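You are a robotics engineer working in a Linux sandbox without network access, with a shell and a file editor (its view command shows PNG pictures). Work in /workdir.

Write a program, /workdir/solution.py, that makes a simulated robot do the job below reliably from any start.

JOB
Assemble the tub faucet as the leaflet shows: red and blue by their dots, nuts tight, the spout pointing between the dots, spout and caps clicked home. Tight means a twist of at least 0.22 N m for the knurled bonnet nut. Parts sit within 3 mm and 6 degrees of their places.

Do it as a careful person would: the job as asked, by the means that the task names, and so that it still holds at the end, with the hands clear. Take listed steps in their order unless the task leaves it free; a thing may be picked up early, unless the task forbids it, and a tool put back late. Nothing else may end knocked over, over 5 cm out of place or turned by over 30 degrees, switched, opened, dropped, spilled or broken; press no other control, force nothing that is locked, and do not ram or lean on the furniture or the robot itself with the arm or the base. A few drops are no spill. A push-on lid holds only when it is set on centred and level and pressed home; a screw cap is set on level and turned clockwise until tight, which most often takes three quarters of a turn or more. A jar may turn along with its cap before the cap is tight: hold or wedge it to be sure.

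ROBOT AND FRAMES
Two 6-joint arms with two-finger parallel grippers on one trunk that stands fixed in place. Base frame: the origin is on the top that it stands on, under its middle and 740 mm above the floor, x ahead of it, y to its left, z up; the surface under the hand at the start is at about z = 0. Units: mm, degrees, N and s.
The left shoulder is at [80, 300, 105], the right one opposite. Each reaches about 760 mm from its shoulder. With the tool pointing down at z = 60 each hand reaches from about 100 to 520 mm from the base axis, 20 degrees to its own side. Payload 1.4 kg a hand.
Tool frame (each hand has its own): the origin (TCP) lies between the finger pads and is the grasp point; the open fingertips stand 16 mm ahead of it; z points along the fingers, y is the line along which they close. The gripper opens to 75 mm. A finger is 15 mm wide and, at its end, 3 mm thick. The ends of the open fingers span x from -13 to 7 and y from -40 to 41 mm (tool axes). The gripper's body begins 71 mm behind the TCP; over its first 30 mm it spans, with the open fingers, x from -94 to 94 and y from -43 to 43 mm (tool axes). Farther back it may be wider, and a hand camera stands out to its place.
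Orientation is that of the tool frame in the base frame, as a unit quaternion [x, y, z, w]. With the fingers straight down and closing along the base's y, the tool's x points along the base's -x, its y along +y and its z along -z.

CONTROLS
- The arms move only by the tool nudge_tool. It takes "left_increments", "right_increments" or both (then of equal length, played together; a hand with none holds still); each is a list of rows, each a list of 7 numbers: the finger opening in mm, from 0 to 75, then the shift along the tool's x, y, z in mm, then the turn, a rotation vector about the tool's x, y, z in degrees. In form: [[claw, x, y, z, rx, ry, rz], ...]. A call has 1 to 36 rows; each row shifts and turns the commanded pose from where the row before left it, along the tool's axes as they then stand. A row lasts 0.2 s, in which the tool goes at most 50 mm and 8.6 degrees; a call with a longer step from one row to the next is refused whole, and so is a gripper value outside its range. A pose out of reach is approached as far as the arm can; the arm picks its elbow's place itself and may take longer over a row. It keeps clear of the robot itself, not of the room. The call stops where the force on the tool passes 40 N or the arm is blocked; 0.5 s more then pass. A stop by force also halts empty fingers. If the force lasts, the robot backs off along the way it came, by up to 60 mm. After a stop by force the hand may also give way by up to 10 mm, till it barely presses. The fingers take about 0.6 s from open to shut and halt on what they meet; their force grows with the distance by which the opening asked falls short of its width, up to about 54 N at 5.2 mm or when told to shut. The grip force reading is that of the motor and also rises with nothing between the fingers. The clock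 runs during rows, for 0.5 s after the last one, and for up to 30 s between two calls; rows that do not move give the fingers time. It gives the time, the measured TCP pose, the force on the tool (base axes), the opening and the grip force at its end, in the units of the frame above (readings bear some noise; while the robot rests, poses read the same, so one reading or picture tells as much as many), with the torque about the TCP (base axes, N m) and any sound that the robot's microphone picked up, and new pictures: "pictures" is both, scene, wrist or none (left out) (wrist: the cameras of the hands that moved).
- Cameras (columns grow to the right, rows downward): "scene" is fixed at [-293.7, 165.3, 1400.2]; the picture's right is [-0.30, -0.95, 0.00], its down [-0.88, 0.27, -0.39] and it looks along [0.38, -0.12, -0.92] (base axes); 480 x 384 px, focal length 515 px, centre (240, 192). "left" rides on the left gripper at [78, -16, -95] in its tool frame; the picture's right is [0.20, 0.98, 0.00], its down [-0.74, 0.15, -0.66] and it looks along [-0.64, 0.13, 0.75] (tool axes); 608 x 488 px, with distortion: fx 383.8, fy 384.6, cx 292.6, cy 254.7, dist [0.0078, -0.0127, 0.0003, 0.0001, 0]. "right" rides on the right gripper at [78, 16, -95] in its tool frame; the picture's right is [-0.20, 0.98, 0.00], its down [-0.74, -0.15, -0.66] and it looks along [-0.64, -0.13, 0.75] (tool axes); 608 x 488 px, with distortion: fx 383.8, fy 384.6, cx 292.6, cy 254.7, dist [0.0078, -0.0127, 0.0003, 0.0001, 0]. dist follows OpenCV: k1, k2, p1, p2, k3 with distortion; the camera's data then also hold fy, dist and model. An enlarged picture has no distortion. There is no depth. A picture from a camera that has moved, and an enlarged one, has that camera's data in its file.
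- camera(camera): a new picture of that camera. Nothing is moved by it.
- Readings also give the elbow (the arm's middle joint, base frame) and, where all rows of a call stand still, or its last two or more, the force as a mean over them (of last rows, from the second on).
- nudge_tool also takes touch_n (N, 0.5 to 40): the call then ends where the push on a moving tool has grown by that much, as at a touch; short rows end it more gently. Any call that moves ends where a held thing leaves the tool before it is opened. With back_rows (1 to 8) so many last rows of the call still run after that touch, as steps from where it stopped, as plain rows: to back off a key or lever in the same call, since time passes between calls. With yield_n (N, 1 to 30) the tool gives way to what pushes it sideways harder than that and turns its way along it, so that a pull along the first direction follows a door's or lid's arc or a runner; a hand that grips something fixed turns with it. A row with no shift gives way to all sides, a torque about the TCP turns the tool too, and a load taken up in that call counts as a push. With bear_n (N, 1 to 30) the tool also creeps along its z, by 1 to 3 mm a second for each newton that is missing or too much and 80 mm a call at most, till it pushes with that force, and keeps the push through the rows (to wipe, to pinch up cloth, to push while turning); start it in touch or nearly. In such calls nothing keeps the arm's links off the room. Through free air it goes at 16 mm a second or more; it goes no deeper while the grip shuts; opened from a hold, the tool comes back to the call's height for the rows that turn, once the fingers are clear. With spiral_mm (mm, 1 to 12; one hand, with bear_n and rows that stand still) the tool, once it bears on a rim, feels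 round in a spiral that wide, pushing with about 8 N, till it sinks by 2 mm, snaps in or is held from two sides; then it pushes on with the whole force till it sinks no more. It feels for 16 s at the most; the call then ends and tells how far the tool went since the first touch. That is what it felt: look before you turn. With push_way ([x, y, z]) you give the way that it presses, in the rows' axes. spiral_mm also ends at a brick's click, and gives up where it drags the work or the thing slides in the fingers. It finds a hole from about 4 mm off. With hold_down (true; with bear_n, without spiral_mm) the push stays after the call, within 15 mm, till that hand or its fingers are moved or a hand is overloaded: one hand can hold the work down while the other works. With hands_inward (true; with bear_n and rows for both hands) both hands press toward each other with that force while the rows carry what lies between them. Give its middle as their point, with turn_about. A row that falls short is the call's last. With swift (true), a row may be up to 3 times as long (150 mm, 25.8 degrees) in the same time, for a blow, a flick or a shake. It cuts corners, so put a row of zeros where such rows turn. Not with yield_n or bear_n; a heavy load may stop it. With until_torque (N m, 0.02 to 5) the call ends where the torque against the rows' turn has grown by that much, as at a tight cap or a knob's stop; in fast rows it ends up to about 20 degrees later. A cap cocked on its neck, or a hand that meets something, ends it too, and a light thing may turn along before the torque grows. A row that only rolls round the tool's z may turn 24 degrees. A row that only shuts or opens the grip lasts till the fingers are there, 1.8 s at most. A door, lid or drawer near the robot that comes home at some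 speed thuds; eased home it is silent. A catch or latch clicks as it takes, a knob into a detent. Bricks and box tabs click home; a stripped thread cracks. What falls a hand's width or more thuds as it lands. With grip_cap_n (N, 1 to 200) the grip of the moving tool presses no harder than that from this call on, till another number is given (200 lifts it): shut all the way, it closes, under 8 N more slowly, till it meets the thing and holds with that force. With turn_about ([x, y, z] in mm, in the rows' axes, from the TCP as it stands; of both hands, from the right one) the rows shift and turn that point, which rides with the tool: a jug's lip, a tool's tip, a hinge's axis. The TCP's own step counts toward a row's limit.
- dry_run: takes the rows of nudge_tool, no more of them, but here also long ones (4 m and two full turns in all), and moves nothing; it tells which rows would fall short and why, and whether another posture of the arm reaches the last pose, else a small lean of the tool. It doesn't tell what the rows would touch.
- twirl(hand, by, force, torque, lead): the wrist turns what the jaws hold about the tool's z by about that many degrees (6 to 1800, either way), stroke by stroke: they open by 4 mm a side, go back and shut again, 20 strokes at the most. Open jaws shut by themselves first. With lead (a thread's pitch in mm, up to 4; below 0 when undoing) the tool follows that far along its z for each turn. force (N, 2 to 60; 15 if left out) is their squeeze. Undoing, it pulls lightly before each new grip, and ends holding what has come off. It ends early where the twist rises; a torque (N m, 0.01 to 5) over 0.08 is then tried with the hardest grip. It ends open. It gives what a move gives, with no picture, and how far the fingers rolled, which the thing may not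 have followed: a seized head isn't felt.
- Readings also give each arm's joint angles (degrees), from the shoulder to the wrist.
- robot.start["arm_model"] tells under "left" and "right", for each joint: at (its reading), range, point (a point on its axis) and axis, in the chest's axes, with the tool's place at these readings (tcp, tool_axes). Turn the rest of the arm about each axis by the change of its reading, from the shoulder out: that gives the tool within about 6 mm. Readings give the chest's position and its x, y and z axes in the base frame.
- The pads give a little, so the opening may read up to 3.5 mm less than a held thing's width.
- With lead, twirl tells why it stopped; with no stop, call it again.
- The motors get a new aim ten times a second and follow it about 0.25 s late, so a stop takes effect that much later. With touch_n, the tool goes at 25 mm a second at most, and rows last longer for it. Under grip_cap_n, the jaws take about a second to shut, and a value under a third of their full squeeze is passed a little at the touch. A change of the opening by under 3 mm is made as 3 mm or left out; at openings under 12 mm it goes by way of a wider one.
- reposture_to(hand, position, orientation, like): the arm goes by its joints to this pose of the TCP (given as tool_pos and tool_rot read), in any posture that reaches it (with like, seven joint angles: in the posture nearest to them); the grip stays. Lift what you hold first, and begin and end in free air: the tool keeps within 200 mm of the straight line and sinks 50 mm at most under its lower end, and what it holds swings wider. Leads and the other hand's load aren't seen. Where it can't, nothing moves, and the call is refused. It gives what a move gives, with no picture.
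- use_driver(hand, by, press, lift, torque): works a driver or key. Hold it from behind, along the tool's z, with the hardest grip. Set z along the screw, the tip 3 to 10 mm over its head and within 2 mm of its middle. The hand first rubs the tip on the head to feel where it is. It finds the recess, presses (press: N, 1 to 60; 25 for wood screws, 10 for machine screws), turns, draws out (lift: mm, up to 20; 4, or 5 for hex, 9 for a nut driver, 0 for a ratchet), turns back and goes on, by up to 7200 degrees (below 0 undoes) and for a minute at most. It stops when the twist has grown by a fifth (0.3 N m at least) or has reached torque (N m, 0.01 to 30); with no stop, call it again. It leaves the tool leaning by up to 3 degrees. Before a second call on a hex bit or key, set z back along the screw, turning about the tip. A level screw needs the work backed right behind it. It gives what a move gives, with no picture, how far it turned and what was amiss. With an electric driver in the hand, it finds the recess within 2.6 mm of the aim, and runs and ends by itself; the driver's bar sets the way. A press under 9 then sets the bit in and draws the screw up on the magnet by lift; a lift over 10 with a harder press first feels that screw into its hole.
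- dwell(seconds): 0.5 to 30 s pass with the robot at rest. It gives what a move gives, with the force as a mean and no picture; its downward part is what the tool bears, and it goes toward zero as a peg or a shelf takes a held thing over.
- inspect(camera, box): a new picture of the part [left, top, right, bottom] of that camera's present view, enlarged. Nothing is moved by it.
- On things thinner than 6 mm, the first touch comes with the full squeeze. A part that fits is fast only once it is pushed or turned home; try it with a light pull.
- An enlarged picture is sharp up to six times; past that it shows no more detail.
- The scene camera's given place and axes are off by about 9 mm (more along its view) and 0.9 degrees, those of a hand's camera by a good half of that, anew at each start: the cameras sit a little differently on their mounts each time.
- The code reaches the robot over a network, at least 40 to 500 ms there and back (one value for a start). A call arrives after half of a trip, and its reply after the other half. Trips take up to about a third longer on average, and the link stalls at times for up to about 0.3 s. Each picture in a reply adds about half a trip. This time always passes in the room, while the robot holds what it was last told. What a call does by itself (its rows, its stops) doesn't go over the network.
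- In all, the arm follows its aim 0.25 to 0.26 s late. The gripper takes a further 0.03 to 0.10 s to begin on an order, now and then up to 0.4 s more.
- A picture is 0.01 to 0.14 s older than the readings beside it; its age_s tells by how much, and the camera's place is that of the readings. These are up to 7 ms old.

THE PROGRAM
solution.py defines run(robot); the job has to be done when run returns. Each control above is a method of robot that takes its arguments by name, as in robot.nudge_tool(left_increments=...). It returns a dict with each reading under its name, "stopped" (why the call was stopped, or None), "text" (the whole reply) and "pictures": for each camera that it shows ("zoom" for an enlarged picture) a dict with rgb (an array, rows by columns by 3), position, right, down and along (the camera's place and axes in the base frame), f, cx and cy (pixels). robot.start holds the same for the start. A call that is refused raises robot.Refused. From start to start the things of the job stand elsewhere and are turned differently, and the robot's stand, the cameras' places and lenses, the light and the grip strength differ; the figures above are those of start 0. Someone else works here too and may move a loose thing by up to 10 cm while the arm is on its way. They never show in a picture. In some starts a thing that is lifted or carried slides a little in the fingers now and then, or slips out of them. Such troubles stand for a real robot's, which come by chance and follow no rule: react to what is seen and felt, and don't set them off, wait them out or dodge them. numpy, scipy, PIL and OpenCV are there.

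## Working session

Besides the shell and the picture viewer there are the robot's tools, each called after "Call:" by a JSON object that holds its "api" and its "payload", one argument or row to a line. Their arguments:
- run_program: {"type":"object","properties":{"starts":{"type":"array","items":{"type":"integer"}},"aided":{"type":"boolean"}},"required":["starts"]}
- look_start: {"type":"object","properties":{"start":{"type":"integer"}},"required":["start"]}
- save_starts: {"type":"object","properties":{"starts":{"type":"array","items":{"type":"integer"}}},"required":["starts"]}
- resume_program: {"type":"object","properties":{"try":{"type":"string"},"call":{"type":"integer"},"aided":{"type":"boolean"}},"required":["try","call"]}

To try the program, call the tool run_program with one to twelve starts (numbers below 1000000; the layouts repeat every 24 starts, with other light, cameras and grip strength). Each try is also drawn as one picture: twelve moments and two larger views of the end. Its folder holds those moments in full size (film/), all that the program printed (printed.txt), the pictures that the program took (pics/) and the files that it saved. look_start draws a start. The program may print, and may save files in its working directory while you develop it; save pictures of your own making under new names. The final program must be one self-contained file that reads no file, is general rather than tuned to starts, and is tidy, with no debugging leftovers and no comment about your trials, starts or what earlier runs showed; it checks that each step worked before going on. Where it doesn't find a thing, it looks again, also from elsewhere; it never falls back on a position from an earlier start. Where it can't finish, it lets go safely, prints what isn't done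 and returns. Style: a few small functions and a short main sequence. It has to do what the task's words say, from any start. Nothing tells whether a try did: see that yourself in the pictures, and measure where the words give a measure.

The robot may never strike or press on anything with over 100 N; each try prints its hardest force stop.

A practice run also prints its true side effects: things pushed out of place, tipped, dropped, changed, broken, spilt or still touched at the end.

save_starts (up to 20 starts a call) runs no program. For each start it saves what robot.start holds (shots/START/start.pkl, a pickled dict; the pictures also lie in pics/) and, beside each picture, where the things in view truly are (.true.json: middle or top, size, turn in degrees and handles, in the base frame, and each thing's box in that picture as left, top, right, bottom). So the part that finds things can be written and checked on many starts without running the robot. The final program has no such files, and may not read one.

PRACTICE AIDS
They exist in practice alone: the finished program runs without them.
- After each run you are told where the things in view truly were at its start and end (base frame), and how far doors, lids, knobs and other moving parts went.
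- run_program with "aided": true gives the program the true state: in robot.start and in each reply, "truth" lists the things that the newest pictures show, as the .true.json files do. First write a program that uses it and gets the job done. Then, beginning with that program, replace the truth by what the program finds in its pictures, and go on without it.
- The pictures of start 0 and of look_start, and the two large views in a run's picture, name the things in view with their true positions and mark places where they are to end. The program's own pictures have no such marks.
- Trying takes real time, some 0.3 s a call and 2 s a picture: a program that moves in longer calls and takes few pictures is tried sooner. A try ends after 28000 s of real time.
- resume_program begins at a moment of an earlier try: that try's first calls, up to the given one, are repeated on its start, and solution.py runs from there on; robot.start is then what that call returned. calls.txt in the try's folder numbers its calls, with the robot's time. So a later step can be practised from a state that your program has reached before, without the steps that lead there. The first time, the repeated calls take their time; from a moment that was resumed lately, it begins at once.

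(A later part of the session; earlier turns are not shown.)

```bash
cd /workdir; cat src/70_job.py src/50_moves.py
```

```text
# ---------------------------------------------------------------- putting the parts on

# For each part: the height of its seat and of its peg's top, and how deep in the part the peg meets its hole.
FITS = {"cartridge": (50, RIM, 0), "nut": (62, 131, 17), "cover": (DECK, 131, 38), "knob": (87, 131, 0), "cap": (123, 131, 0),
        "flange": (DECK, POST_TOP, 0), "spout": (57, POST_TOP, 0), "button": (169, 177.5, 0)}
TIGHT, SLIDING, CLICKING = ("cartridge", "knob"), ("nut", "cover", "flange"), ("cap", "spout", "button")
TRIES = ((0, 0), (2.5, 0), (-2.5, 0), (0, 2.5), (0, -2.5), (5, 0), (-5, 0), (3, 3), (-3, -3), (3, -3), (-3, 3))
ASIDE = np.vstack([np.zeros(3)] + [far * HEADINGS[::2, :3, 0] for far in (10, 20, 32, 45)])


def rise_to(thing):
    """How far above its seat a part is brought."""
    low, top, _ = FITS[thing.kind]
    return top - low + 16.0


def goal_of(bench, thing):
    low = FITS[thing.kind][0]
    if thing.kind == "button":
        return bench.spout.pose @ shift((*PIN, low - FITS["spout"][0]))
    return bench.plate.pose @ shift((bench.valves[thing.colour], 0, low) if thing.colour else (*POST, low))


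def peg_of(thing):
    """The edges of what a part goes on, in the frame of the part's goal."""
    def above(kind, lowest):
        shape = SHAPES[kind] + np.r_[0, 0, FITS[kind][0], np.zeros(11)]
        return shape[shape[:, 2] > lowest]

    if thing.kind == "button":
        shape = above("spout", 163) - np.r_[PIN, np.zeros(12)]
        shape = shape[norm(shape[:, :2], axis=1) < 8]
    elif thing.kind in ("flange", "spout"):
        shape = post((0, 0))
    elif thing.kind == "cartridge":
        shape = valve((0, 0))
    else:
        shape = above("cartridge", {"nut": RIM, "cover": 80, "knob": 87, "cap": 123}[thing.kind])
    return shape - np.r_[0, 0, FITS[thing.kind][0], np.zeros(11)]


def lookout(bench, arm, seat, peg):
    """The tool pose over a seat from which the camera sees the top of the peg past the held part."""
    (view,), thing = see_round(arm), arm.held
    poses = shift(ASIDE + rise_to(thing) * UP) @ seat @ inv(thing.hold)
    top = apply(seat, peg[peg[:, 2] > peg[:, 2].max() - 12, :3][::5])
    hidden = 1 - view.shows(view.project(apply(view.tcp @ inv(poses), np.vstack([top + 5 * UP, top])))).mean(1)
    costs = effort(arm, shift(-8 * UP) @ poses, 8, gap_for(thing), bench.blocks()) / 4 + norm(ASIDE, axis=1) / 10 + 25 * hidden
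    return poses[costs.argmin()]


def hover(bench, arm, seat, peg):
    """Holds the part over its peg; returns pictures that show both."""
    thing = arm.held
    for _ in range(3):
        before = thing.hold
        go(bench, arm, shift(rise_to(thing) * UP) @ seat @ inv(before) if arm.holds_spout() else lookout(bench, arm, seat, peg))
        views = see_hold(bench, arm)
        if norm(step_between(before, thing.hold)[3:]) < 5:
            break
    return views


def sight(bench, arm, seat):
    """Returns the held part's seat as pictures of its peg show it; from one picture, the peg's height is taken as known."""
    thing, peg, found = arm.held, peg_of(arm.held), []
    views, wobble = hover(bench, arm, seat, peg), 2.5 * (thing.kind == "nut")
    for x, y in ((0, 0), (4, 0), (-4, 0), (0, 4), (0, -4)):
        freedom = (2, 2, 2 if len(views) > 1 else 0.7, wobble, wobble, 0)
        pose, agreement = fit(peg, shift((x, y, 0)) @ seat, views, freedom, (4, 2.5, 1.5, 1, 0.7))
        found.append((rating(agreement) + 0.07 * (x == y == 0), pose))
    rated, seen = best(found)
    if rated < 0.2 and in_sight(peg, seat, views) > 15 and not thing.doubted:
        thing.doubted = bench.doubt = True
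        raise Trouble(f"the peg for the {thing.name} is not seen")
    top = (0, 0, FITS[thing.kind][1] - FITS[thing.kind][0])
    return shift((apply(seen, top) - apply(seat, top)) * [1, 1, len(views) > 1] * (rated > 0.25)) @ seat


def height_over(arm, seat):
    return (arm.tcp() @ arm.held.hold)[2, 3] - seat[2, 3]


def depth_in(arm, seat):
    """How far the held part is on its peg; what the hand gives under its push is left out."""
    low, top, hollow = FITS[arm.held.kind]
    return top - low - hollow - height_over(arm, seat) - 0.12 * arm.force


def is_beside(arm, seat):
    """True if the held part's mouth is too far off the peg's axis to be on it."""
    return not is_near(arm.tcp() @ arm.held.hold @ shift(FITS[arm.held.kind][2] * UP), seat, 7)


def enter(bench, arm, seat):
    """Tries to bring the held part onto its peg; True if it is well on it."""
    thing, (low, top, hollow) = arm.held, FITS[arm.held.kind]
    mouth, entry = apply(thing.hold, (0, 0, hollow)), top - low - hollow
    forces = (7, 12, 17, 22, 27) if thing.kind in TIGHT else (7,) if np.isfinite(leverage(thing, inv(thing.hold))) else ()

    def at(height):
        return shift(height * UP) @ seat @ inv(thing.hold)

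    if height_over(arm, seat) > entry + 7:
        glide(arm, at(height_over(arm, seat)))
    glide(arm, at(entry + 5))
    trim(arm, at(entry + 3.5), mouth, 1.5)
    for depth in (1, 6) if forces else (1, 6, 8, 10):
        creep(arm, at(entry - depth), mouth)
    for force in forces:
        if depth_in(arm, seat) > 3.5 or thing.clicked or (force > 7 and depth_in(arm, seat) < 1):
            break
        bear(arm, at(height_over(arm, seat) - 1.5), mouth, -force * UP)
    if arm.force > 14 and not thing.clicked:
        bear(arm, at(height_over(arm, seat)), mouth, -6 * UP)
    if arm.holds_spout() and depth_in(arm, seat) > 3.5 and not thing.clicked:
        see_hold(bench, arm)
    return thing.clicked or depth_in(arm, seat) > 3.5 and not is_beside(arm, seat)


def thread(bench, arm, seat):
    """Brings the held part onto its peg, feeling round for it if need be; returns the seat that it has found."""
    thing, seat = arm.held, sight(bench, arm, seat)
    ahead = unit((arm.tcp() @ arm.mount - seat)[:3, 3] * [1, 1, 0])
    for forth, aside in TRIES:
        tried = shift(forth * ahead + aside * np.cross(UP, ahead)) @ seat
        if enter(bench, arm, tried):
            return tried
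        glide(arm, shift((depth_in(arm, tried) + 9) * UP) @ arm.tcp())
        see_hold(bench, arm)
    bench.doubt, thing.suspect = True, thing is not bench.spout
    raise Trouble(f"the {thing.name} does not go onto its peg")


def push_home(arm, seat):
    """Pushes the held part down its peg, ever harder where it sticks, till it clicks or stands firm on its seat."""
    thing, force, firm = arm.held, 6.0, 0
    mouth, pose = apply(thing.hold, (0, 0, FITS[thing.kind][2])), seat @ inv(thing.hold)
    way = unit(seat[:3, 3] - apply(pose, (2, 0, 6))) if thing.kind == "spout" else -UP
    if thing.kind in SLIDING:
        glide(arm, pose, 4)
    if thing.kind == "spout":
        glide(arm, shift(min(5, height_over(arm, seat)) * UP) @ pose, 4)
        trim(arm, shift(height_over(arm, seat) * UP) @ pose, mouth)
    for count in range(40):
        before, wiggle = height_over(arm, seat), 4.0 * (force > 30) * spin(2, 135 * count)[:3, 0]
        bear(arm, shift((before - 1.5) * UP) @ pose, mouth, force * way + wiggle)
        height = height_over(arm, seat)
        firm += height < 2.5 and thing.kind not in CLICKING
        if thing.clicked or firm and (thing.kind in SLIDING or firm > 2 or height < -3):
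            return
        stuck = firm or before - height < 1.0
        hardest = stuck and (arm.force > 34 or force > 50)
        if hardest and abs(height) < 5 and thing.kind not in CLICKING:
            return
        if hardest or is_beside(arm, seat) or height < -5 - 0.3 * arm.force:
            break
        force += 4.5 * bool(stuck)
    thing.suspect = thing.kind != "spout"
    raise Trouble(f"the {thing.name} does not go home")


def on_peg(thing, goal, views):
    """How well the views show a part on its peg, and how far above its seat."""
    found = []
    for height in (0, 4, 8, 13, 20, 28, 36):
        pose, agreement = fit(thing.shape, shift(height * UP) @ goal, views, (2, 2, 1.5, 0, 0, 0), (3, 2, 1.5, 1))
        rated = rating(agreement) * min(hue_match(thing, pose, views) / 0.3, 1)
        found.append((rated + 0.06 * (height == 0), pose[2, 3] - goal[2, 3]))
    return best(found)


def find_on_peg(bench, thing, goal):
    """Looks from the side whether a part has stayed on its peg."""
    thing.pose = thing.last if thing.pose is None else thing.pose
    rated, height = on_peg(thing, goal, look_at(bench, apply(goal, (0, 0, thing.height / 2)), 3, 230, 50))
    thing.pose, thing.mounted = shift(height * UP) @ goal, True
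    if rated < 0.2:
        thing.lose(goal)


def put_on(bench, thing):
    """Puts a part on its peg and pushes it home; one that is on but not home is gripped anew."""
    goal, held = goal_of(bench, thing), any(arm.held for arm in bench.arms)
    if thing.clicked:
        return
    if thing.mounted or thing.kind in KINDS and thing.pose is None and not held and thing.last is not None and is_near(thing.last, goal):
        find_on_peg(bench, thing, goal)
    again, seat = thing.mounted, goal
    if again and thing.kind not in CLICKING and thing.pose[2, 3] < goal[2, 3] + 2.2:
        return
    if again:
        arm, way, _ = choose(bench, thing, goal)
        take(bench, arm, thing, way)
    else:
        arm, seat = fetch(bench, thing, goal)
        seat = thread(bench, arm, seat)
    if not thing.clicked:
        push_home(arm, seat)
    if not thing.clicked:
        check_hold(arm)
    thing.mounted = True
    let_go(arm, goal)
    if not thing.clicked and not again:
        rated, height = on_peg(thing, goal, [look(arm)])
        if rated < 0.2 or height > 3.5:
            raise Trouble(f"the {thing.name} is not seen on its seat")


def stroke_for(bench, nut):
    """The arm and the tool poses, in clockwise order and 5 degrees apart, of the longest turn that the nut can be given."""
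    (poses, costs), found = grips(nut), []
    for arm in bench.arms:
        free = effort(arm, nut.pose @ poses, 12, gap_for(nut), bench.blocks()) < 11
        for row, first in zip(*np.nonzero(free & ~np.roll(free, -1, 1))):
            count = min(15, free[row, (first - np.arange(len(HEADINGS))) % len(HEADINGS)].argmin())
            found.append((count - 3 * costs[row], arm, nut.pose @ spin(2, -np.arange(0, 12 * count - 11, 5.0)) @ poses[row, first]))
    if not found:
        raise Trouble(f"no hand can turn the {nut.name}")
    return best(found)[1:]


def screw(arm, nut, poses):
    """Grips the nut and turns it through these poses; returns how far it went if it came to a stop, else None."""
    trim(arm, poses[0], apply(inv(poses[0]) @ nut.pose, (0, 0, HOLDS["nut"][1])), 1.0, 2)
    grip(arm, 0.0)
    if not is_gripped(arm, nut):
        raise Trouble(f"the fingers have missed the {nut.name}")
    for first in range(1, len(poses), 3):
        follow(arm, arm.joints_for(poses[first:first + 3]))
        nut.turned += 5 * len(poses[first:first + 3])
        if abs(arm.torque) > 0.32:
            return 5 * first


def tighten(bench, nut):
    """Turns a nut stroke by stroke, till it also stands against a fresh grip."""
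    (arm, stroke), stopped = stroke_for(bench, nut), False
    arm.opening = gap_for(nut)
    go(bench, arm, shift(12 * UP) @ stroke[0])
    glide(arm, stroke[0])
    while nut.turned < 2500:
        poses = shift(-min(nut.turned / 270, 4) * UP) @ stroke
        stop = screw(arm, nut, poses)
        relax(arm)
        grip(arm, gap_for(nut))
        if stopped and stop is not None and stop < 30:
            return glide(arm, shift(15 * UP) @ arm.tcp())
        stopped = stop is not None
        reached = norm(step_between(poses, arm.tcp())[:, 3:], axis=1).argmin()
        follow(arm, arm.joints_for(poses[reached::-1]))
    raise Trouble(f"the {nut.name} does not get tight")
# ---------------------------------------------------------------- moving soft joints with friction

FRICTION = np.array([0.52, 0.47, 0.42, 1.0, 1.2, 0.92])  # degrees by which a moving joint trails its aim
LOADED = np.array([0.0, 0.135, 0.13, 0.55, 0.3, 0.0])  # and more for each N m that it bears
SAG = np.array([0.0, 0.022, 0.045, -0.08, 0.0, 0.0])  # degrees by which it hangs below its aim for each N m
STIFFNESS = np.radians([80, 80, 80, 10, 10, 10])  # N m for each degree
SPOUT_WEIGHT = 2.8
SUBSETS = np.array(list(itertools.product((0, 1), repeat=6)))


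def drag(arm, q, way):
    """By how much the aim must lead the joints if they are to move this way."""
    load, carried = gravity_torque(arm.hand, q), 0.0
    if arm.holds_spout():
        carried = gravity_torque(arm.hand, q, [(6, SPOUT_WEIGHT, apply(arm.held.hold, SPOUT_CENTRE))])
    return way * (FRICTION + LOADED * abs(load + carried)) - SAG * load - carried / STIFFNESS


def follow(arm, path, **options):
    steps = np.diff(np.vstack([arm.q, path]), axis=0)
    way = np.clip(steps / 0.02, -1, 1) * (abs(path - arm.q).max(0) > 0.1)
    aims = path + drag(arm, path, way)
    play({arm: arm.through(aims) + [aims[-1]]}, **options)


def ease(arm, aim, rows=3):
    rows = max(rows, arm.count(arm.aim, aim))
    play({arm: list(np.linspace(arm.aim, aim, rows + 1)[1:]) + [aim]})


def glide(arm, pose, pace=6.0):
    """Moves the TCP along a straight line, by about so many millimetres in a row and slower at the end."""
    start = arm.tcp()
    step = step_between(start, pose)
    shares = np.linspace(0, 1, int(max(norm(step[:3]), 3 * norm(step[3:])) / pace) + 4)[1:]
    path = arm.joints_for(np.array([start @ twist(step * share) for share in 1 - (1 - shares) ** 1.4]))
    if slack(path).min() < -22:
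        raise Trouble(f"a place is out of the {arm.hand} arm's reach")
    follow(arm, path)


def creep(arm, pose, point, height=1.0):
    """Takes one small step that brings a point of the tool to where this pose puts it; False if none would help.

    Each joint that moves adds an error of its own, so the fewest and finest joints that will do are chosen."""
    now = arm.tcp()
    weights = np.array([2.0, 2.0, 1 / height, 60, 60, 30])
    miss = np.r_[apply(pose, point) - apply(now, point), Rotation.from_matrix(pose[:3, :3] @ now[:3, :3].T).as_rotvec()] * weights
    slopes = np.radians(jacobian(arm.hand, arm.q, apply(now, point))) * weights[:, None]
    steps = np.linalg.pinv(slopes * SUBSETS[:, None], 1e-6) @ miss * SUBSETS
    rest = arm.q + drag(arm, arm.q, 0)
    lead, wanted = arm.aim - rest, arm.q + drag(arm, arm.q, np.sign(steps)) - rest
    ready = lead * np.sign(steps) > 0.7 * abs(wanted)
    errors = SUBSETS * (np.where(ready, 0.11, 0.17) + 0.1 * abs(steps)) * norm(slopes, axis=0)
    pick = (norm(miss - steps @ slopes.T, axis=1) ** 2 + norm(errors, axis=1) ** 2 + 0.3 * SUBSETS.sum(1)).argmin()
    if pick:
        ease(arm, np.where(SUBSETS[pick], rest + steps[pick] + np.where(ready[pick], lead, 0.88 * wanted[pick]), arm.aim))
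    return pick > 0


def trim(arm, pose, point, height=1.0, steps=6):
    """Creeps to a pose; joints that still stick after that are relieved, or they might jump later."""
    if all(creep(arm, pose, point, height) for _ in range(steps)):
        arm.resync(arm.q + drag(arm, arm.q, 0))


def bear(arm, pose, point, push):
    """Aims beyond a pose, so that the tool gives this push (N) at a point once it is there."""
    q = arm.joints_for(pose)
    torque = push / 1000 @ jacobian(arm.hand, q, apply(pose, point))[:3]
    ease(arm, q + torque / STIFFNESS + drag(arm, q, np.clip((q - arm.q) / 0.2, -1, 1)), 6)


def relax(arm):
    ease(arm, arm.q + drag(arm, arm.q, 0))


def grip(arm, opening, **options):
    arm.opening = opening
    play({arm: [arm.aim] * 3}, **options)


def travel(arm, goal, blocks):
    """Takes the hand and its load through free air to a posture."""
    if slack(goal) < -2:
        raise Trouble(f"a place is out of the {arm.hand} arm's reach")
    balls = hand_balls(arm.hand, max(arm.opening, arm.width))
    if arm.held:
        points = apply(arm.held.hold, arm.held.shape[::len(arm.held.shape) // 60, :3])
        balls = np.vstack([balls, np.insert(points, 3, 0.0, 1)])
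    path = [arm.q]
    for end in route(arm, goal, balls, blocks + arm_blocks(arm.other, arm.other.q)):
        shares = np.linspace(0, np.pi, int((2.4 if arm.held else 1.7) * arm.count(path[-1], end)) + 4)[1:, None]
        path += list(path[-1] + (end - path[-1]) * (1 - np.cos(shares)) / 2)
    follow(arm, np.array(path[1:]))
    if abs(arm.q - goal).max() > 2.0:
        arm.resync(goal)
```

```bash
cd /workdir; cat dev.py; cat exp_spout.py; cat tmp/base_dev.py; cat tmp/k2.py; cat tmp/k3.py; cat tmp/tr.sh tmp/l.sh; ls runs | tail -30
```

```text
import pickle,time,os,traceback,resource,builtins
np.set_printoptions(precision=1,suppress=True,linewidth=200)
def log(*a): builtins.print(*a,file=open('log.txt','a'))
def print(*a): log('##',*a);builtins.print(*a) if 'rouble' not in str(a[0]) else None
class Spy:
    def __init__(s,r): s.r=r;s.start=r.start;s.Refused=r.Refused;s.n=0;s.truth={};s.now=[];s.t=0;s.see(r.start)
    def see(s,o):
        s.t=o.get('time',s.t)
        if o.get('truth'): s.now=o['truth']
        for t in o.get('truth') or []: s.truth[(t['name'],tuple(t['centre']))]=t
    def __getattr__(s,k):
        def f(**kw):
            try: o=getattr(s.r,k)(**kw)
            except s.Refused as e: log('   ! REFUSED',s.n,k,e);raise
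            s.n+=1;s.see(o)
            odd=[l for l in o['text'].split('\n') if not l.startswith(('stops so far','left_','right_','time','chest','taken','left joints','right joints')) and 'every row is in' not in l]
            if odd: log('   !',s.n,k,str(odd)[:260])
            return o
        return f
KIND={'valve cartridge':'cartridge','valve cover':'cover','crystal knob':'knob','spout flange':'flange','knurled bonnet nut':'nut','index cap':'cap','diverter button':'button','arched spout':'spout','spout holder':'holder','faucet deck plate':'plate'}
def state(a,tag,want=None):
    r=a.reply;T=a.tcp();P=T@a.held.hold if a.held else T
    log(f'  [{a.robot.n}] {tag}',P[:3,3],'' if want is None else f'miss {P[:3,3]-want[:3,3]}','F',r[a.hand+'_wrist_force'],r[a.hand+'_wrist_torque'][2],'w',a.width)
def near_truth(rb,kind,p,pool=None):
    c=[t for t in (pool or rb.now) if KIND.get(t['name'])==kind]
    if not c: return None
    t=min(c,key=lambda t:norm(np.array(t['centre'])-p));return t['centre'],t['foot_top_z'],t['tilt'],t['yaw']
def tilt_of(P): return round(float(np.degrees(np.arccos(np.clip(P[2,2],-1,1)))),1)
def yaw_of(P): return round(float(np.degrees(np.arctan2(P[1,0],P[0,0]))),1)
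def plain(o): return {k:v for k,v in vars(o).items() if k not in('robot','other','held','reply','shape')}
def save(b,tag):
    rb=b.robot
    pickle.dump((rb.n,b.calibration.guess,[plain(a) for a in b.arms],[plain(t) for t in b.things],{k:getattr(b,k) for k in('fixed','table','valves','eyes','doubt')},[a.held and b.things.index(a.held) for a in b.arms]),open(f'{tag}.pkl','wb'));log('SAVED',tag,rb.n,'t',rb.t,'cpu',round(time.process_time()),'MB',resource.getrusage(0).ru_maxrss//1024)
def restore(rb,f):
    start=rb.start;rb.start=pickle.load(open('/workdir/shots/0/start.pkl','rb'));b=Bench(rb);rb.start=start
    rb.n,b.calibration.guess,A,T,D,H=pickle.load(open(f,'rb'));vars(b).update(D)
    for o,d in zip(b.arms+b.things,A+T): vars(o).update(d)
    for a,h in zip(b.arms,H): a.held=None if h is None else b.things[h]
    return b
def after(name):
    def deco(g):
        f=globals()[name]
        def w(*a,**k):
            r=f(*a,**k);g(r,*a,**k);return r
        globals()[name]=w
    return deco
def keep(tag,v,a,**k):
    d={x:y for x,y in vars(v).items() if x not in('arm','rgb','room','hues')};d['png']=cv2.imencode('.jpg',v.rgb,[1,97,cv2.IMWRITE_JPEG_SAMPLING_FACTOR,cv2.IMWRITE_JPEG_SAMPLING_FACTOR_444])[1];d.update(k);d['tint']=a.tint;d['truth']=a.robot.now
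    os.makedirs('views',exist_ok=True);pickle.dump(d,open(f'views/{a.robot.n:04d}_{tag}.pkl','wb'))
def centre_of(th,P): return apply(P,(0,-57.5,60) if th.kind=='spout' else (0,0,getattr(th,'height',0)/2))
@after('see_hold')
def _(r,b,a):
    P=a.tcp()@a.held.hold;c=centre_of(a.held,P);t=near_truth(a.robot,a.held.kind,c)
    for k,v in enumerate(r): keep(f'hold{k or ""}_'+a.held.kind,v,v.arm,part=P,kind=a.held.kind)
    log(f'  [{a.robot.n}] inhand {a.held.rated:.2f}',c,'tilt',tilt_of(P),'tcp in part',inv(a.held.hold)[2,3].round(1),'w',a.width,'' if t is None else f'err {c-t[0]} true tilt {t[2]}'+(f' yaw {yaw_of(P)} {t[3]}' if a.holds_spout() else ''))
@after('choose')
def _(r,b,th,goal): log(' plan',th.name,r[0].hand,'lean',np.degrees(np.arctan2(-r[1][2,0],-r[1][2,2])).round(),'at',th.pose[:3,3],'relay',None if r[2] is None else (r[2][:2,3],yaw_of(inv(goal)@r[2])))
@after('sight')
def _(r,b,a,seat): log('  sight',r[:3,3],'moved',(r-seat)[:2,3],'aside',((a.tcp()@a.held.hold)-seat)[:2,3],'rated',np.round(FITTED[-5:],2).tolist())
FITTED=[]
@after('fit')
def _(r,*a,**k): FITTED.append(rating(r[1]));del FITTED[:-5]
@after('enter')
def _(r,b,a,seat): state(a,f'enter {r} depth {depth_in(a,seat):.1f}',seat)
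@after('bear')
def _(r,a,pose,pt,push): state(a,f'bear {norm(push):.0f}',pose@a.held.hold if a.held else pose)
@after('let_go')
def _(r,a,pose):
    v=look(a);th=[t for t in BENCH.things if t.pose is pose][0];keep('left_'+th.kind,v,a,part=pose,kind=th.kind)
    log('  left',th.kind,centre_of(th,pose),yaw_of(pose),'truth',near_truth(a.robot,th.kind,centre_of(th,pose)))
@after('stroke_for')
def _(r,*a): log(' stroke',r[0].hand,'lean',180-tilt_of(r[1][0]),'span',5*len(r[1])-5)
@after('screw')
def _(r,a,nut,poses): log(f'  [{a.robot.n}] screw',r,nut.turned,'torque',a.torque,'most',max(TORQUES[:-1],default=0),'F',round(a.force),'w',a.width);TORQUES.clear()
TORQUES=[]
@after('follow')
def _(r,a,*x,**k):
    if a.opening==0 and not a.held: TORQUES.append(abs(a.torque))
_confirm=confirm
def confirm(b,th,v):
    old=th.pose;keep('rest_'+th.kind,v,v.arm,part=old,kind=th.kind)
    try: _confirm(b,th,v)
    finally:
        r,p=settle(th,old if th.pose is None else th.pose,[v]);p=p if th.pose is None else th.pose;c=centre_of(th,p);t=near_truth(b.robot,th.kind,c)
        log(f'  [{b.robot.n}] settle {r:.2f} moved',(p-old)[:3,3],yaw_of(inv(old)@p),'' if t is None else f'err {c-t[0]} yaw {yaw_of(p)} {t[3]}')
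@after('on_peg')
def _(r,th,goal,V): log('  on_peg',len(V),np.round(r,2).tolist())
@after('search_spout')
def _(r,b): log('  spout NONE',b.spout.rated) if b.spout.pose is None else log('  on_post',round(b.spout.rated,2),centre_of(b.spout,b.spout.pose),yaw_of(b.spout.pose),tilt_of(b.spout.pose),near_truth(b.robot,'spout',centre_of(b.spout,b.spout.pose)))
def show(b,things):
    out=''
    for th in things:
        if th.pose is None: out+=f'{th.kind[:3]} NONE ';continue
        c=centre_of(th,th.pose);t=near_truth(b.robot,th.kind,c,list(b.robot.truth.values()))
        out+=f'{th.kind[:3]} {th.rated:.2f}'+('' if t is None else f'/{norm((c-t[0])[:2]):.0f}')+' '
    log(' found',out.replace(' 0.',' .'))
@after('find_all')
def _(r,b,v): show(b,b.things)
@after('examine')
def _(r,b,th,lead):
    c=apply(lead,th.centre);log('  examine',round(th.rated,2),None if th.pose is None else (apply(th.pose,th.centre),tilt_of(th.pose)),'truth',near_truth(b.robot,th.kind,c))
@after('rest_for')
def _(r,b,a,rest): log('  rest',r[:3,3],'tilt',tilt_of(r),'tool',180-tilt_of(r@inv(a.held.hold)))
@after('search')
def _(r,b,th): show(b,[th])
@after('look_at')
def _(r,b,place,*a,**kw):
    log(f'  [{b.robot.n}] looked at',place,[v.arm.hand[0]+str(round(norm(v.eye-place))) for v in r])
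    for k,v in enumerate(r): keep(f'look{k}',v,v.arm)
_attempt=attempt
def attempt(b,step,*things):
    global BENCH;BENCH=b;tag='_'.join([step.__name__]+[t.name.replace(' ','_') for t in things]);log('STEP',tag);TORQUES.clear()
    r=_attempt(b,step,*things);save(b,tag)
    if step is find_things: b.calibration.views.clear();b.calibration.marks.clear();b.calibration.matches.clear()
    return r
_run=run
def run(robot):
    try: _run(Spy(robot))
    except Exception: log(traceback.format_exc());builtins.print('CRASH',traceback.format_exc()[-300:])
@after('lift')
def _(r,a):
    if a.holds_spout():
        a.robot.camera(camera='scene');P=a.tcp()@a.held.hold
        log('  lifted',centre_of(a.held,P),yaw_of(P),tilt_of(P),'w',a.width,near_truth(a.robot,'spout',P[:3,3]),near_truth(a.robot,'holder',P[:3,3]))
_take=take
def take(b,a,th,way):
    try: _take(b,a,th,way)
    except Trouble as e:
        if 'get round' in str(e): state(a,'blocked',th.pose@way);log('   q',a.q,'aim-q',a.aim-a.q,'want-q',a.joints_for(th.pose@way)-a.q,'creeps',np.array(CREEPS[-6:]).round(1).tolist());keep('blocked_'+th.kind,look(a),a,part=th.pose,kind=th.kind)
        raise
CREEPS=[]
@after('creep')
def _(r,a,pose,pt,*x): CREEPS.append(apply(a.tcp(),pt)-apply(pose,pt));del CREEPS[:-6]
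def _run(robot):
    b=Bench(robot);attempt(b,find_things)
    b.fixed+=[drum(b.plate.pose@shift((x,0,0)),25,137) for x in(-VALVE,VALVE)]
    ok=attempt(b,put_on,b.parts[-3]) and attempt(b,put_on,b.spout) and attempt(b,put_on,b.parts[-1]);attempt(b,retire);print('ok',ok)
import os,glob,sys
os.environ['OMP_NUM_THREADS']='1';os.environ['OPENBLAS_NUM_THREADS']='1'
import pickle,time,json
for _f in sorted(glob.glob('/workdir/src/*.py')): exec(compile(open(_f).read(),_f,'exec'))
np.set_printoptions(precision=2,suppress=True,linewidth=170)
sys.path.insert(0,'/workdir/tmp')
from mont import mont
class Fake:
    def __init__(s,start): s.start=start
def load_survey(run):
    start,out=pickle.load(open(f'/workdir/runs/{run}/survey.pkl','rb'))
    rb=Fake(start);arms=[Arm(rb,h) for h in BASE];views=[];truth={};arms[0].other,arms[1].other=arms[::-1]
    for t in start.get('truth',[]): truth[(t['name'],tuple(t['centre']))]=t
    for aims,r in out:
        for t in r.get('truth',[]): truth[(t['name'],tuple(t['centre']))]=t
        for a in arms: a.aim=aims[a.hand];a.note(r)
        for a in arms: views.append(a.view(r['pictures'][a.hand]))
    return arms,views,list(truth.values())
def load_dense(run,arms):
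    _,V=pickle.load(open(f'/workdir/runs/{run}/views.pkl','rb'));views=[]
    for h,aim,r in V:
        a=[x for x in arms if x.hand==h][0];a.aim=aim;a.note(r);views.append(a.view(r['pictures'][h]))
    return views
RUNS=(0,1,3,5,6,8,11,13,17,20,22,23)
KIND={'valve cartridge':'cartridge','valve cover':'cover','crystal knob':'knob','spout flange':'flange','knurled bonnet nut':'nut','index cap':'cap','diverter button':'button','arched spout':'spout','spout holder':'holder','faucet deck plate':'plate'}
def true_pose(t):
    T=shift(np.array(t['centre'])*[1,1,0])@spin(2,t['yaw'])
    return T@shift(SEAT) if t['name']=='arched spout' else T
def calibrated(s,fresh=False):
    arms,views,truth=load_survey(f'008_start{s}');c=Calibration(arms);f=f'/workdir/tmp/cal{s}.pkl'
    if fresh or not os.path.exists(f):
        spots=c.begin(views);pickle.dump((c.guess,c.matches,c.marks,spots),open(f,'wb'))
    else:
        c.views=views;c.guess,c.matches,c.marks,spots=pickle.load(open(f,'rb'));c.cameras(c.guess)
        for v in views: v.place()
    return c,spots,truth
def draw(v,shape,pose,im=None,sc=1):
    im=cv2.resize(v.rgb[...,::-1],None,fx=sc,fy=sc,interpolation=cv2.INTER_CUBIC) if im is None else im
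    for p in outline(shape,pose,v)[1]: cv2.circle(im,tuple(((p+.5)*sc-.5).round().astype(int)),1 if sc>1 else 0,(0,255,255),-1)
    return im
def load_close(s,arms):
    import re
    L=[l for l in open(f'/workdir/runs/010_start{s}/log.txt') if not l.startswith(' ')]
    F=sorted(glob.glob(f'/workdir/runs/010_start{s}/pics/*_zoom.png'));views=[]
    for l,f in zip(L,F):
        h='left' if ' left ' in l else 'right';a=[x for x in arms if x.hand==h][0]
        aim,d,_=[np.array(x.split(),float) for x in re.findall(r'\[(.*?)\]',l)]
        n=int(f.split('/')[-1][:3])-1;f=f'/workdir/runs/010_start{s}/pics/{n:03d}_{h}'
        p=json.load(open(f+'.json'));p['rgb']=cv2.imread(f+'.png')[...,::-1];a.aim=aim;a.width=75.;views.append(a.view(p));views[-1].name=l.split(h)[0].strip()
    return views
def rigid(A,B):
    a,b=A.mean(0),B.mean(0);H=(A-a).T@(B-b);T=spin(2,np.degrees(np.arctan2(H[0,1]-H[1,0],H[0,0]+H[1,1])));T[:2,3]=(b-apply(T,a))[:2];return T
def align(views,truth):
    P=[t for t in truth if KIND.get(t['name']) in('cap','nut','cover','flange','button','cartridge','knob') and not t['tilt']]
    T=np.eye(4)
    for r in(16,0,0):
        out=[]
        for t in P:
            S=SHAPES[KIND[t['name']]];p0=T@true_pose(t);vs=sorted([v for v in views if v.shows(v.project(p0[:3,3]))],key=lambda v:norm(v.eye-p0[:3,3]))[:7]
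            if r and KIND[t['name']] not in('cap','nut','cartridge'): continue
            b=max(((rating(a),p) for x in np.arange(-r,r+1,16) for y in np.arange(-r,r+1,16) for p,a in[fit(S,shift([x,y,0])@p0,vs,[10,10,6,0,0,0],(12,9,6,4,2,1.5,1))]),key=lambda t:t[0])
            out.append((t,b[1],b[0],len(vs)))
        A=np.array([true_pose(o[0])[:3,3] for o in out]);B=np.array([o[1][:3,3] for o in out]);k=np.array([o[2]>.25 for o in out])
        for lim in(12,6,4):
            T=rigid(A[k],B[k]);e=B-apply(T,A);k2=k&(norm(e[:,:2],axis=1)<lim);k=k2 if k2.sum()>2 else k
    return T,out,e
_view=Arm.view
def _v(self,picture):
    v=_view(self,picture);v.q=backward(self.hand,picture_pose(picture)@inv(self.given_mount));v.sign=self.aim-v.q;return v
Arm.view=_v
def all_truth(s):
    T={}
    for f in glob.glob(f'/workdir/shots/{s}/pics/*.true.json'):
        for t in json.load(open(f))['things']: T[(t['name'],tuple(t['centre']))]=t
    if s in RUNS:
        st,out=pickle.load(open(f'/workdir/runs/008_start{s}/survey.pkl','rb'))
        for _,r in out:
            for t in r.get('truth',[]): T[(t['name'],tuple(t['centre']))]=t
    return list(T.values())
def run_views(run,pkl='found'):
    rb=Fake(pickle.load(open('/workdir/shots/0/start.pkl','rb')));b=Bench(rb)
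    n,b.calibration.guess,A,T,b.fixed,H=pickle.load(open(f'/workdir/runs/{run}/{pkl}.pkl','rb'))
    for o,d in zip(b.arms+b.things,A+T): vars(o).update(d)
    def get(f,width=60.):
        f=f if '/' in f else f'/workdir/runs/{run}/pics/{f}'
        p=json.load(open(f+'.json'));p['rgb']=cv2.imread(f+'.png')[...,::-1];a=b.arms['right' in f.split('/')[-1]]
        a.aim=backward(a.hand,picture_pose(p)@inv(a.given_mount));a.width=width;v=a.view(p);v.hues=hues(v);v.name=f.split('/')[-1];return v
    return b,get,[f[:-4] for f in sorted(glob.glob(f'/workdir/runs/{run}/pics/*t.png'))]
def crop(v,c,r=80,sc=4,shape=None,pose=None):
    im=cv2.resize(v.rgb[...,::-1],None,fx=sc,fy=sc,interpolation=cv2.INTER_CUBIC)
    if shape is not None: im=draw(v,shape,pose,im,sc)
    x,y=(v.project(c)*sc).astype(int);im=cv2.copyMakeBorder(im,*[r*sc]*4,0);return im[y:y+2*r*sc,x:x+2*r*sc]
class V2(View):
    def __init__(s,f):
        d=pickle.load(open(f,'rb'));s.body=[];vars(s).update(d);s.rgb=cv2.imdecode(d['png'],1);s.room=hand_mask(s,3,False)
        s.arm=type('A',(),{'tint':d['tint']});s.hues=hues(s)
def state_of(run,start,tag):
    b=Bench(Fake(pickle.load(open('/workdir/shots/0/start.pkl','rb'))))
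    n,b.calibration.guess,A,T,D,H=pickle.load(open(f'/workdir/runs/{run}_start{start}/{tag}.pkl','rb'));vars(b).update(D)
    for o,d in zip(b.arms+b.things,A+T): vars(o).update(d)
    for a,h in zip(b.arms,H): a.held=None if h is None else b.things[h]
    return b
def lean_of(g): return round(float(np.degrees(np.arctan2(-g[2,0],-g[2,2]))))
def tilt_of(P): return round(float(np.degrees(np.arccos(np.clip(P[2,2],-1,1)))))
def layout(n):
    d=[d for d in sorted(glob.glob('/workdir/runs/0[23]*_start*/find_things.pkl')) if int(d.split('start')[1].split('/')[0])%24==n and '026'<=d[14:17]<='033'][-1]
    b=state_of(d[14:17],d.split('start')[1].split('/')[0],'find_things')
    for a in b.arms: a.q=a.aim=a.parked
    return b
exec(open('/workdir/tmp/base_dev.py').read())
E=[]
for d in sorted(glob.glob('/workdir/runs/03[036]_start*')):
    F=sorted(glob.glob(d+'/views/*_hold_spout.pkl'))
    for f in F[-2:]:
        V=[V2(g) for g in sorted(glob.glob(f.replace('hold_','hold*_')))]
        for v in V: v.room=hand_mask(v)
        t=[t for t in V[0].truth if t['name']=='arched spout']
        if not t: continue
        t=t[0];P=V[0].part;yaw=lambda P:round((np.degrees(np.arctan2(P[1,0],P[0,0]))-t['yaw']+180)%360-180,1)
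        side=[round(abs(unit(v.eye-apply(P,(0,-90,70)))@P[:3,0]),2) for v in V]
        R=[fit(SHAPES['spout'],P@spin(2,k),V,(4,4,4,3,3,6),(4,3,2,1.5,1,1),shift(middle(P))) for k in (-6,-3,0,3,6)]
        B=max(R,key=lambda r:rating(r[1]))
        E.append((yaw(P),yaw(B[0]),yaw(R[2][0]),min(side)))
        print(d[-11:],f[-19:-15],E[-1][:2],side,[(yaw(r[0]),round(rating(r[1]),2)) for r in R[::2]])
E=np.array(E);print(np.sqrt((E**2).mean(0)));print(np.sqrt((E[E[:,3]<.4]**2).mean(0)),(E[:,3]<.4).sum())
exec(open('/workdir/tmp/base_dev.py').read())
import re
for d in sorted(glob.glob('/workdir/runs/037_start*')):
    if not os.path.exists(d+'/put_on_spout.pkl'): continue
    b=state_of(d[14:17],d.split('start')[1],'put_on_spout');H=b.spout.hold
    L=open(d+'/log.txt').read();L=L[L.index('STEP put_on_spout'):];L=L[L.rindex('plan spout'):]
    m=re.search(r'left spout \[.*\] (\S+) truth.*, (\S+)\)',L)
    if not m: continue
    s=re.search(r'settle.*yaw (\S+) (\S+)',L);l=re.search(r'lifted \[.*?\] (\S+) .*?\), *|lifted \[.*?\] (\S+) \S+ w \S+ \(.*?, (-?[0-9.]+)\) ',L);h=re.findall(r'inhand.*yaw (\S+) (\S+)',L)
    G=inv(H);y=G[:3,1]*np.sign(G[0,1])
    print(d[-11:],L.split()[2],'misalign yaw',round(np.degrees(np.arctan2(y[1],y[0])),1),'roll',round(np.degrees(np.arcsin(y[2])),1),'| true-est: rest',s and round(float(s[2])-float(s[1]),1),'lift',l and l[3] and round(float(l[3])-float(l[2]),1),'hand',[round(float(b_)-float(a),1) for a,b_ in h],'end',round(float(m[2])-float(m[1]),1))
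#!/bin/bash
for d in /workdir/runs/$1_start*; do echo "== ${d##*start}"; grep -h "##\|STEP\|leant\|Traceback" $d/log.txt | grep -B1 "##\|leant\|Traceback" | grep -v "^--\|retire\|assembled" | cut -c1-110 | uniq -c | sed 's/^ *1 / /; s/## trouble://'; done
#!/bin/bash
# l.sh run start from_pattern to_pattern [grep -v pattern]
sed -n "/$3/,/${4:-zzzz}/p" /workdir/runs/$1_start$2/log.txt | grep -v "SAVED\|${5:-zzzz}" | sed 's/  */ /g; s/\[ /[/g; s/ \]/]/g' | cut -c1-${W:-150}
034_start9
035_start0
035_start10
035_start14
035_start17
035_start2
035_start20
035_start3
035_start9
036_start59
036_start60
036_start61
036_start62
036_start63
036_start64
036_start65
036_start66
036_start67
036_start68
037_start104
037_start69
037_start70
037_start71
037_start72
037_start73
037_start74
037_start75
037_start76
037_start77
038_start74
```

```bash
cd /workdir; python3 tmp/k3.py; W=170 tmp/l.sh 037 104 "STEP put_on_spout" "STEP retire" "bear\|!" | head -70
```

```text
37_start104 left misalign yaw 0.6 roll 0.7 | true-est: rest 5.6 lift 5.2 hand [6.2, 6.7] end 6.0
037_start69 left misalign yaw -1.3 roll 0.6 | true-est: rest -0.3 lift 1.0 hand [-1.0, -0.7] end -0.3
037_start70 left misalign yaw -1.0 roll -0.4 | true-est: rest -0.3 lift 1.0 hand [0.4, 0.1] end 0.2
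037_start71 left misalign yaw 0.9 roll -0.8 | true-est: rest -0.1 lift 1.9 hand [2.5, 2.7] end 3.0
037_start72 right misalign yaw -2.5 roll 0.5 | true-est: rest 0.0 lift 0.5 hand [0.5, -0.8] end -1.5
037_start73 left misalign yaw 1.1 roll -0.4 | true-est: rest 1.1 lift -0.9 hand [0.6, 0.1] end 1.2
037_start75 left misalign yaw -1.0 roll -1.5 | true-est: rest -0.3 lift -0.7 hand [-0.3, -1.6] end -1.1
037_start76 right misalign yaw -0.6 roll -3.3 | true-est: rest 0.0 lift -0.4 hand [-0.6, -1.5, -2.1, -2.4] end -3.3
037_start77 left misalign yaw 0.9 roll 0.9 | true-est: rest 0.3 lift -1.0 hand [-0.3, 0.3] end 0.2
STEP put_on_spout
 [743] settle 0.29 moved [0.9 0.8 -1.3] 0.2 err [1.5 0.4 -3.3] yaw -140.0 -140.0
 left spout [626.9 448.5 76.7] -100.2 truth ([620.0, 448.0, 77.0], [11.0, 144.0], 4, -100.0)
 [757] looked at [645.8 481.2 58.9] ['l289', 'l291', 'l292']
 [764] looked at [645.8 481.2 58.9] ['l472', 'l369', 'l368']
 on_post 0.45 [619.6 448.1 75.3] -100.2 4.0 ([620.0, 448.0, 77.0], [11.0, 144.0], 4, -100.0)
 found spo .45/0 
 plan spout left lean 52.0 at [680.2 437.5 19.4] relay (array([284.5, 333.5]), -156.0)
 [767] settle 0.42 moved [-0.5 -0.4 -0.] -0.2 err [-0.9 -0.1 -1.7] yaw -100.4 -100.0
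 lifted [618.6 447.3 111.6] -100.5 1.7 w 39.5 ([619.0, 447.0, 112.0], [50.0, 174.0], 1, -100.0) ([642.0, 482.0, 44.0], [0.0, 87.0], 0, -141.0)
 rest [284.5 333.5 57.1] tilt 0.0 tool 52.0
 [786] looked at [257.5 349. 131.8] ['r288', 'r287', 'r227', 'r289']
 [788] inhand 0.41 [236. 362. 162.8] tilt 0.9 tcp in part 92.7 w 39.5 err [2. 1. -0.2] true tilt 1 yaw -118.8 -117.0
 sight [285.4 333.8 56.1] moved [0.9 0.3] aside [2.3 1.6] rated [0.34, 0.25, 0.18, 0.27, 0.24]
 [811] looked at [256.7 348.6 100.9] ['r287', 'r285', 'r290', 'r228']
 [813] inhand 0.43 [235.8 362.3 130.4] tilt 1.7 tcp in part 94.0 w 39.5 err [4.8 1.3 2.4] true tilt 1 yaw -118.4 -116.0
 [813] enter True depth 16.1 [284.7 335.7 68.7] miss [-0.7 1.9 12.6] F [2.3, 0.3, -0.7] 0.02 w 39.5
 left spout [234.7 360.8 116.1] -118.0 truth ([229.0, 360.0, 116.0], [51.0, 181.0], 3, -116.0)
 [831] looked at [250.1 352.6 116.1] ['r289', 'r288', 'r292', 'r289']
 on_post 0.3 [233.2 365.8 114.2] -121.5 4.4 ([229.0, 360.0, 116.0], [51.0, 181.0], 3, -116.0)
 found spo .30/7 
 plan spout left lean 0.0 at [285.7 333.1 58.7] relay None
 [836] settle 0.18 moved [0.4 -4.3 -0.5] -0.1 err [4.6 1.6 -2.3] yaw -121.6 -116.0
 lifted [238.4 358.9 154.3] -122.2 0.3 w 32.9 ([236.0, 357.0, 156.0], [95.0, 218.0], 1, -117.0) ([642.0, 482.0, 44.0], [0.0, 87.0], 0, -141.0)
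 [858] looked at [303.8 311.1 130.2] ['r288', 'r286', 'r228', 'r289']
 [860] inhand 0.41 [322.1 288.5 160.] tilt 0.6 tcp in part 54.7 w 32.9 err [-1.9 -1.5 -2.] true tilt 0 yaw 36.8 43.0
 sight [285.3 334.6 56.2] moved [0.8 1.1] aside [2.6 0.9] rated [0.3, 0.23, 0.13, 0.27, 0.18]
 [877] looked at [306.4 310.7 108.3] ['r288', 'r291', 'r227', 'r290']
 [879] inhand 0.42 [324.5 291.5 138.3] tilt 2.7 tcp in part 54.5 w 32.9 err [-1.5 -1.5 -0.7] true tilt 2 yaw 39.3 46.0
 [879] enter True depth 5.8 [285.5 334.7 79.1] miss [0.2 0.2 22.9] F [0.0, 0.4, -2.6] 0.0 w 32.9
 left spout [319.9 288.1 117.1] 38.0 truth ([323.0, 292.0, 118.0], [57.0, 178.0], 0, 44.0)
STEP put_on_button
 plan button left lean 24.0 at [613.9 300.2 -1.3] relay None
 [899] settle 0.26 moved [2.1 -0. -0.9] 0.0 err [2.9 0.2 -2.7] yaw 0.0 -30.0
 [910] inhand 0.70 [598.5 301.7 57.8] tilt 0.3 tcp in part 21.5 w 15.7 err [4.5 1.7 -1.2] true tilt 0
 [913] inhand 0.69 [327.9 278.5 202.2] tilt 0.5 tcp in part 21.5 w 15.7 err [3.9 0.5 -1.8] true tilt 0
## trouble: the peg for the button is not seen
 [922] looked at [291.9 324. 46.1] ['r370', 'r362', 'r372']
 [923] inhand 0.68 [235. 413. 298.2] tilt 23.6 tcp in part 21.1 w 15.7 err [2. -0. -0.8] true tilt 24
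 [927] inhand 0.69 [328.9 281.1 201.1] tilt 0.7 tcp in part 21.5 w 15.7 err [2.9 1.1 -1.9] true tilt 1
 sight [327.4 278.5 169.1] moved [0. 0.] aside [1.4 2.7] rated [0.11, 0.12, 0.09, 0.14, 0.03]
 [935] enter False depth 0.7 [329. 278.1 175.8] miss [1.7 -0.4 6.7] F [1.8, -0.8, 8.9] -0.03 w 15.7
 [937] inhand 0.70 [328.8 279.3 192.4] tilt 0.4 tcp in part 21.6 w 15.7 err [3.8 1.3 -1.6] true tilt 1
 [947] enter True depth 8.0 [323.3 278.8 169.5] miss [-1.6 0.6 0.3] F [-1.0, -0.6, 0.2] 0.03 w 15.7
## trouble: the button does not go home
 [961] inhand 0.69 [324.5 279.4 202.3] tilt 1.6 tcp in part 21.6 w 15.7 err [3.5 1.4 -1.7] true tilt 2
 rest [330. -20. 0.] tilt 0.0 tool 23.099999999999994
 [963] inhand 0.73 [316.6 -5.1 56.6] tilt 0.4 tcp in part 21.7 w 15.7 err [2.6 -2.1 -1.4] true tilt 1
 left button [329.9 -21.2 8.5] -48.0 truth ([327.0, -19.0, 9.0], [0.0, 17.0], 0, -77.0)
 [978] looked at [329.9 -21.2 0.] ['r291', 'r290', 'r289']
 [991] looked at [328.3 -18.9 8.9] ['r292', 'r290', 'r290', 'r290']
 examine 0.74 (array([328.6, -18.9, 8.2]), 0.0) truth ([327.0, -19.0, 9.0], [0.0, 17.0], 0, -77.0)
 found but .74/2 
 plan button left lean 16.0 at [328.6 -18.9 -0.3] relay None
 [995] settle 0.30 moved [1.3 -0.5 -0.6] -0.0 err [2.9 -0.5 -1.4] yaw -139.7 -77.0
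 [1006] inhand 0.71 [319.5 -12. 58.3] tilt 0.2 tcp in part 19.1 w 16.1 err [3.5 -2. -0.7] true tilt 0
 [1009] inhand 0.70 [327. 278.1 202.2] tilt 0.3 tcp in part 19.2 w 16.1 err [4. 0.1 -1.8] true tilt 0
 sight [327.4 278.5 169.1] moved [0. 0.] aside [-0.4 -0.4] rated [0.09, 0.12, 0.12, 0.15, 0.06]
 [1021] enter False depth 1.1 [326.7 279.3 175.5] miss [-0.7 0.7 6.3] F [1.4, 0.1, 8.3] -0.04 w 16.1
 [1023] inhand 0.71 [326.4 278.8 193.1] tilt 0.7 tcp in part 19.2 w 16.1 err [3.4 -0.2 -1.9] true tilt 1
 [1028] enter True depth 3.6 [325.1 278.4 173.7] miss [0.2 -0.3 4.6] F [-0.5, -0.2, 2.7] 0.05 w 15.7
## trouble: the button does not go home
 [1050] looked at [291.9 324. 46.1] ['r370', 'r370', 'r368']
 [1051] inhand 0.67 [229.9 414.5 297.4] tilt 30.8 tcp in part 18.2 w 16.1 err [1.9 0.5 -0.6] true tilt 32
 rest [270. -100. 0.] tilt 0.0 tool 16.0
 [1055] inhand 0.71 [262.3 -91.2 57.6] tilt 1.1 tcp in part 19.2 w 16.1 err [3.3 -2.2 -1.4] true tilt 1
 left button [269.5 -99.1 8.5] -156.0 truth ([267.0, -97.0, 9.0], [0.0, 17.0], 0, -92.0)
 [1070] looked at [269.5 -99.1 0.] ['r289', 'r289', 'r289']
 [1083] looked at [267.9 -96.7 8.9] ['r290', 'r290', 'r289', 'r290']
 examine 0.75 (array([267.3, -96.5, 8.5]), 0.0) truth ([267.0, -97.0, 9.0], [0.0, 17.0], 0, -92.0)
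```

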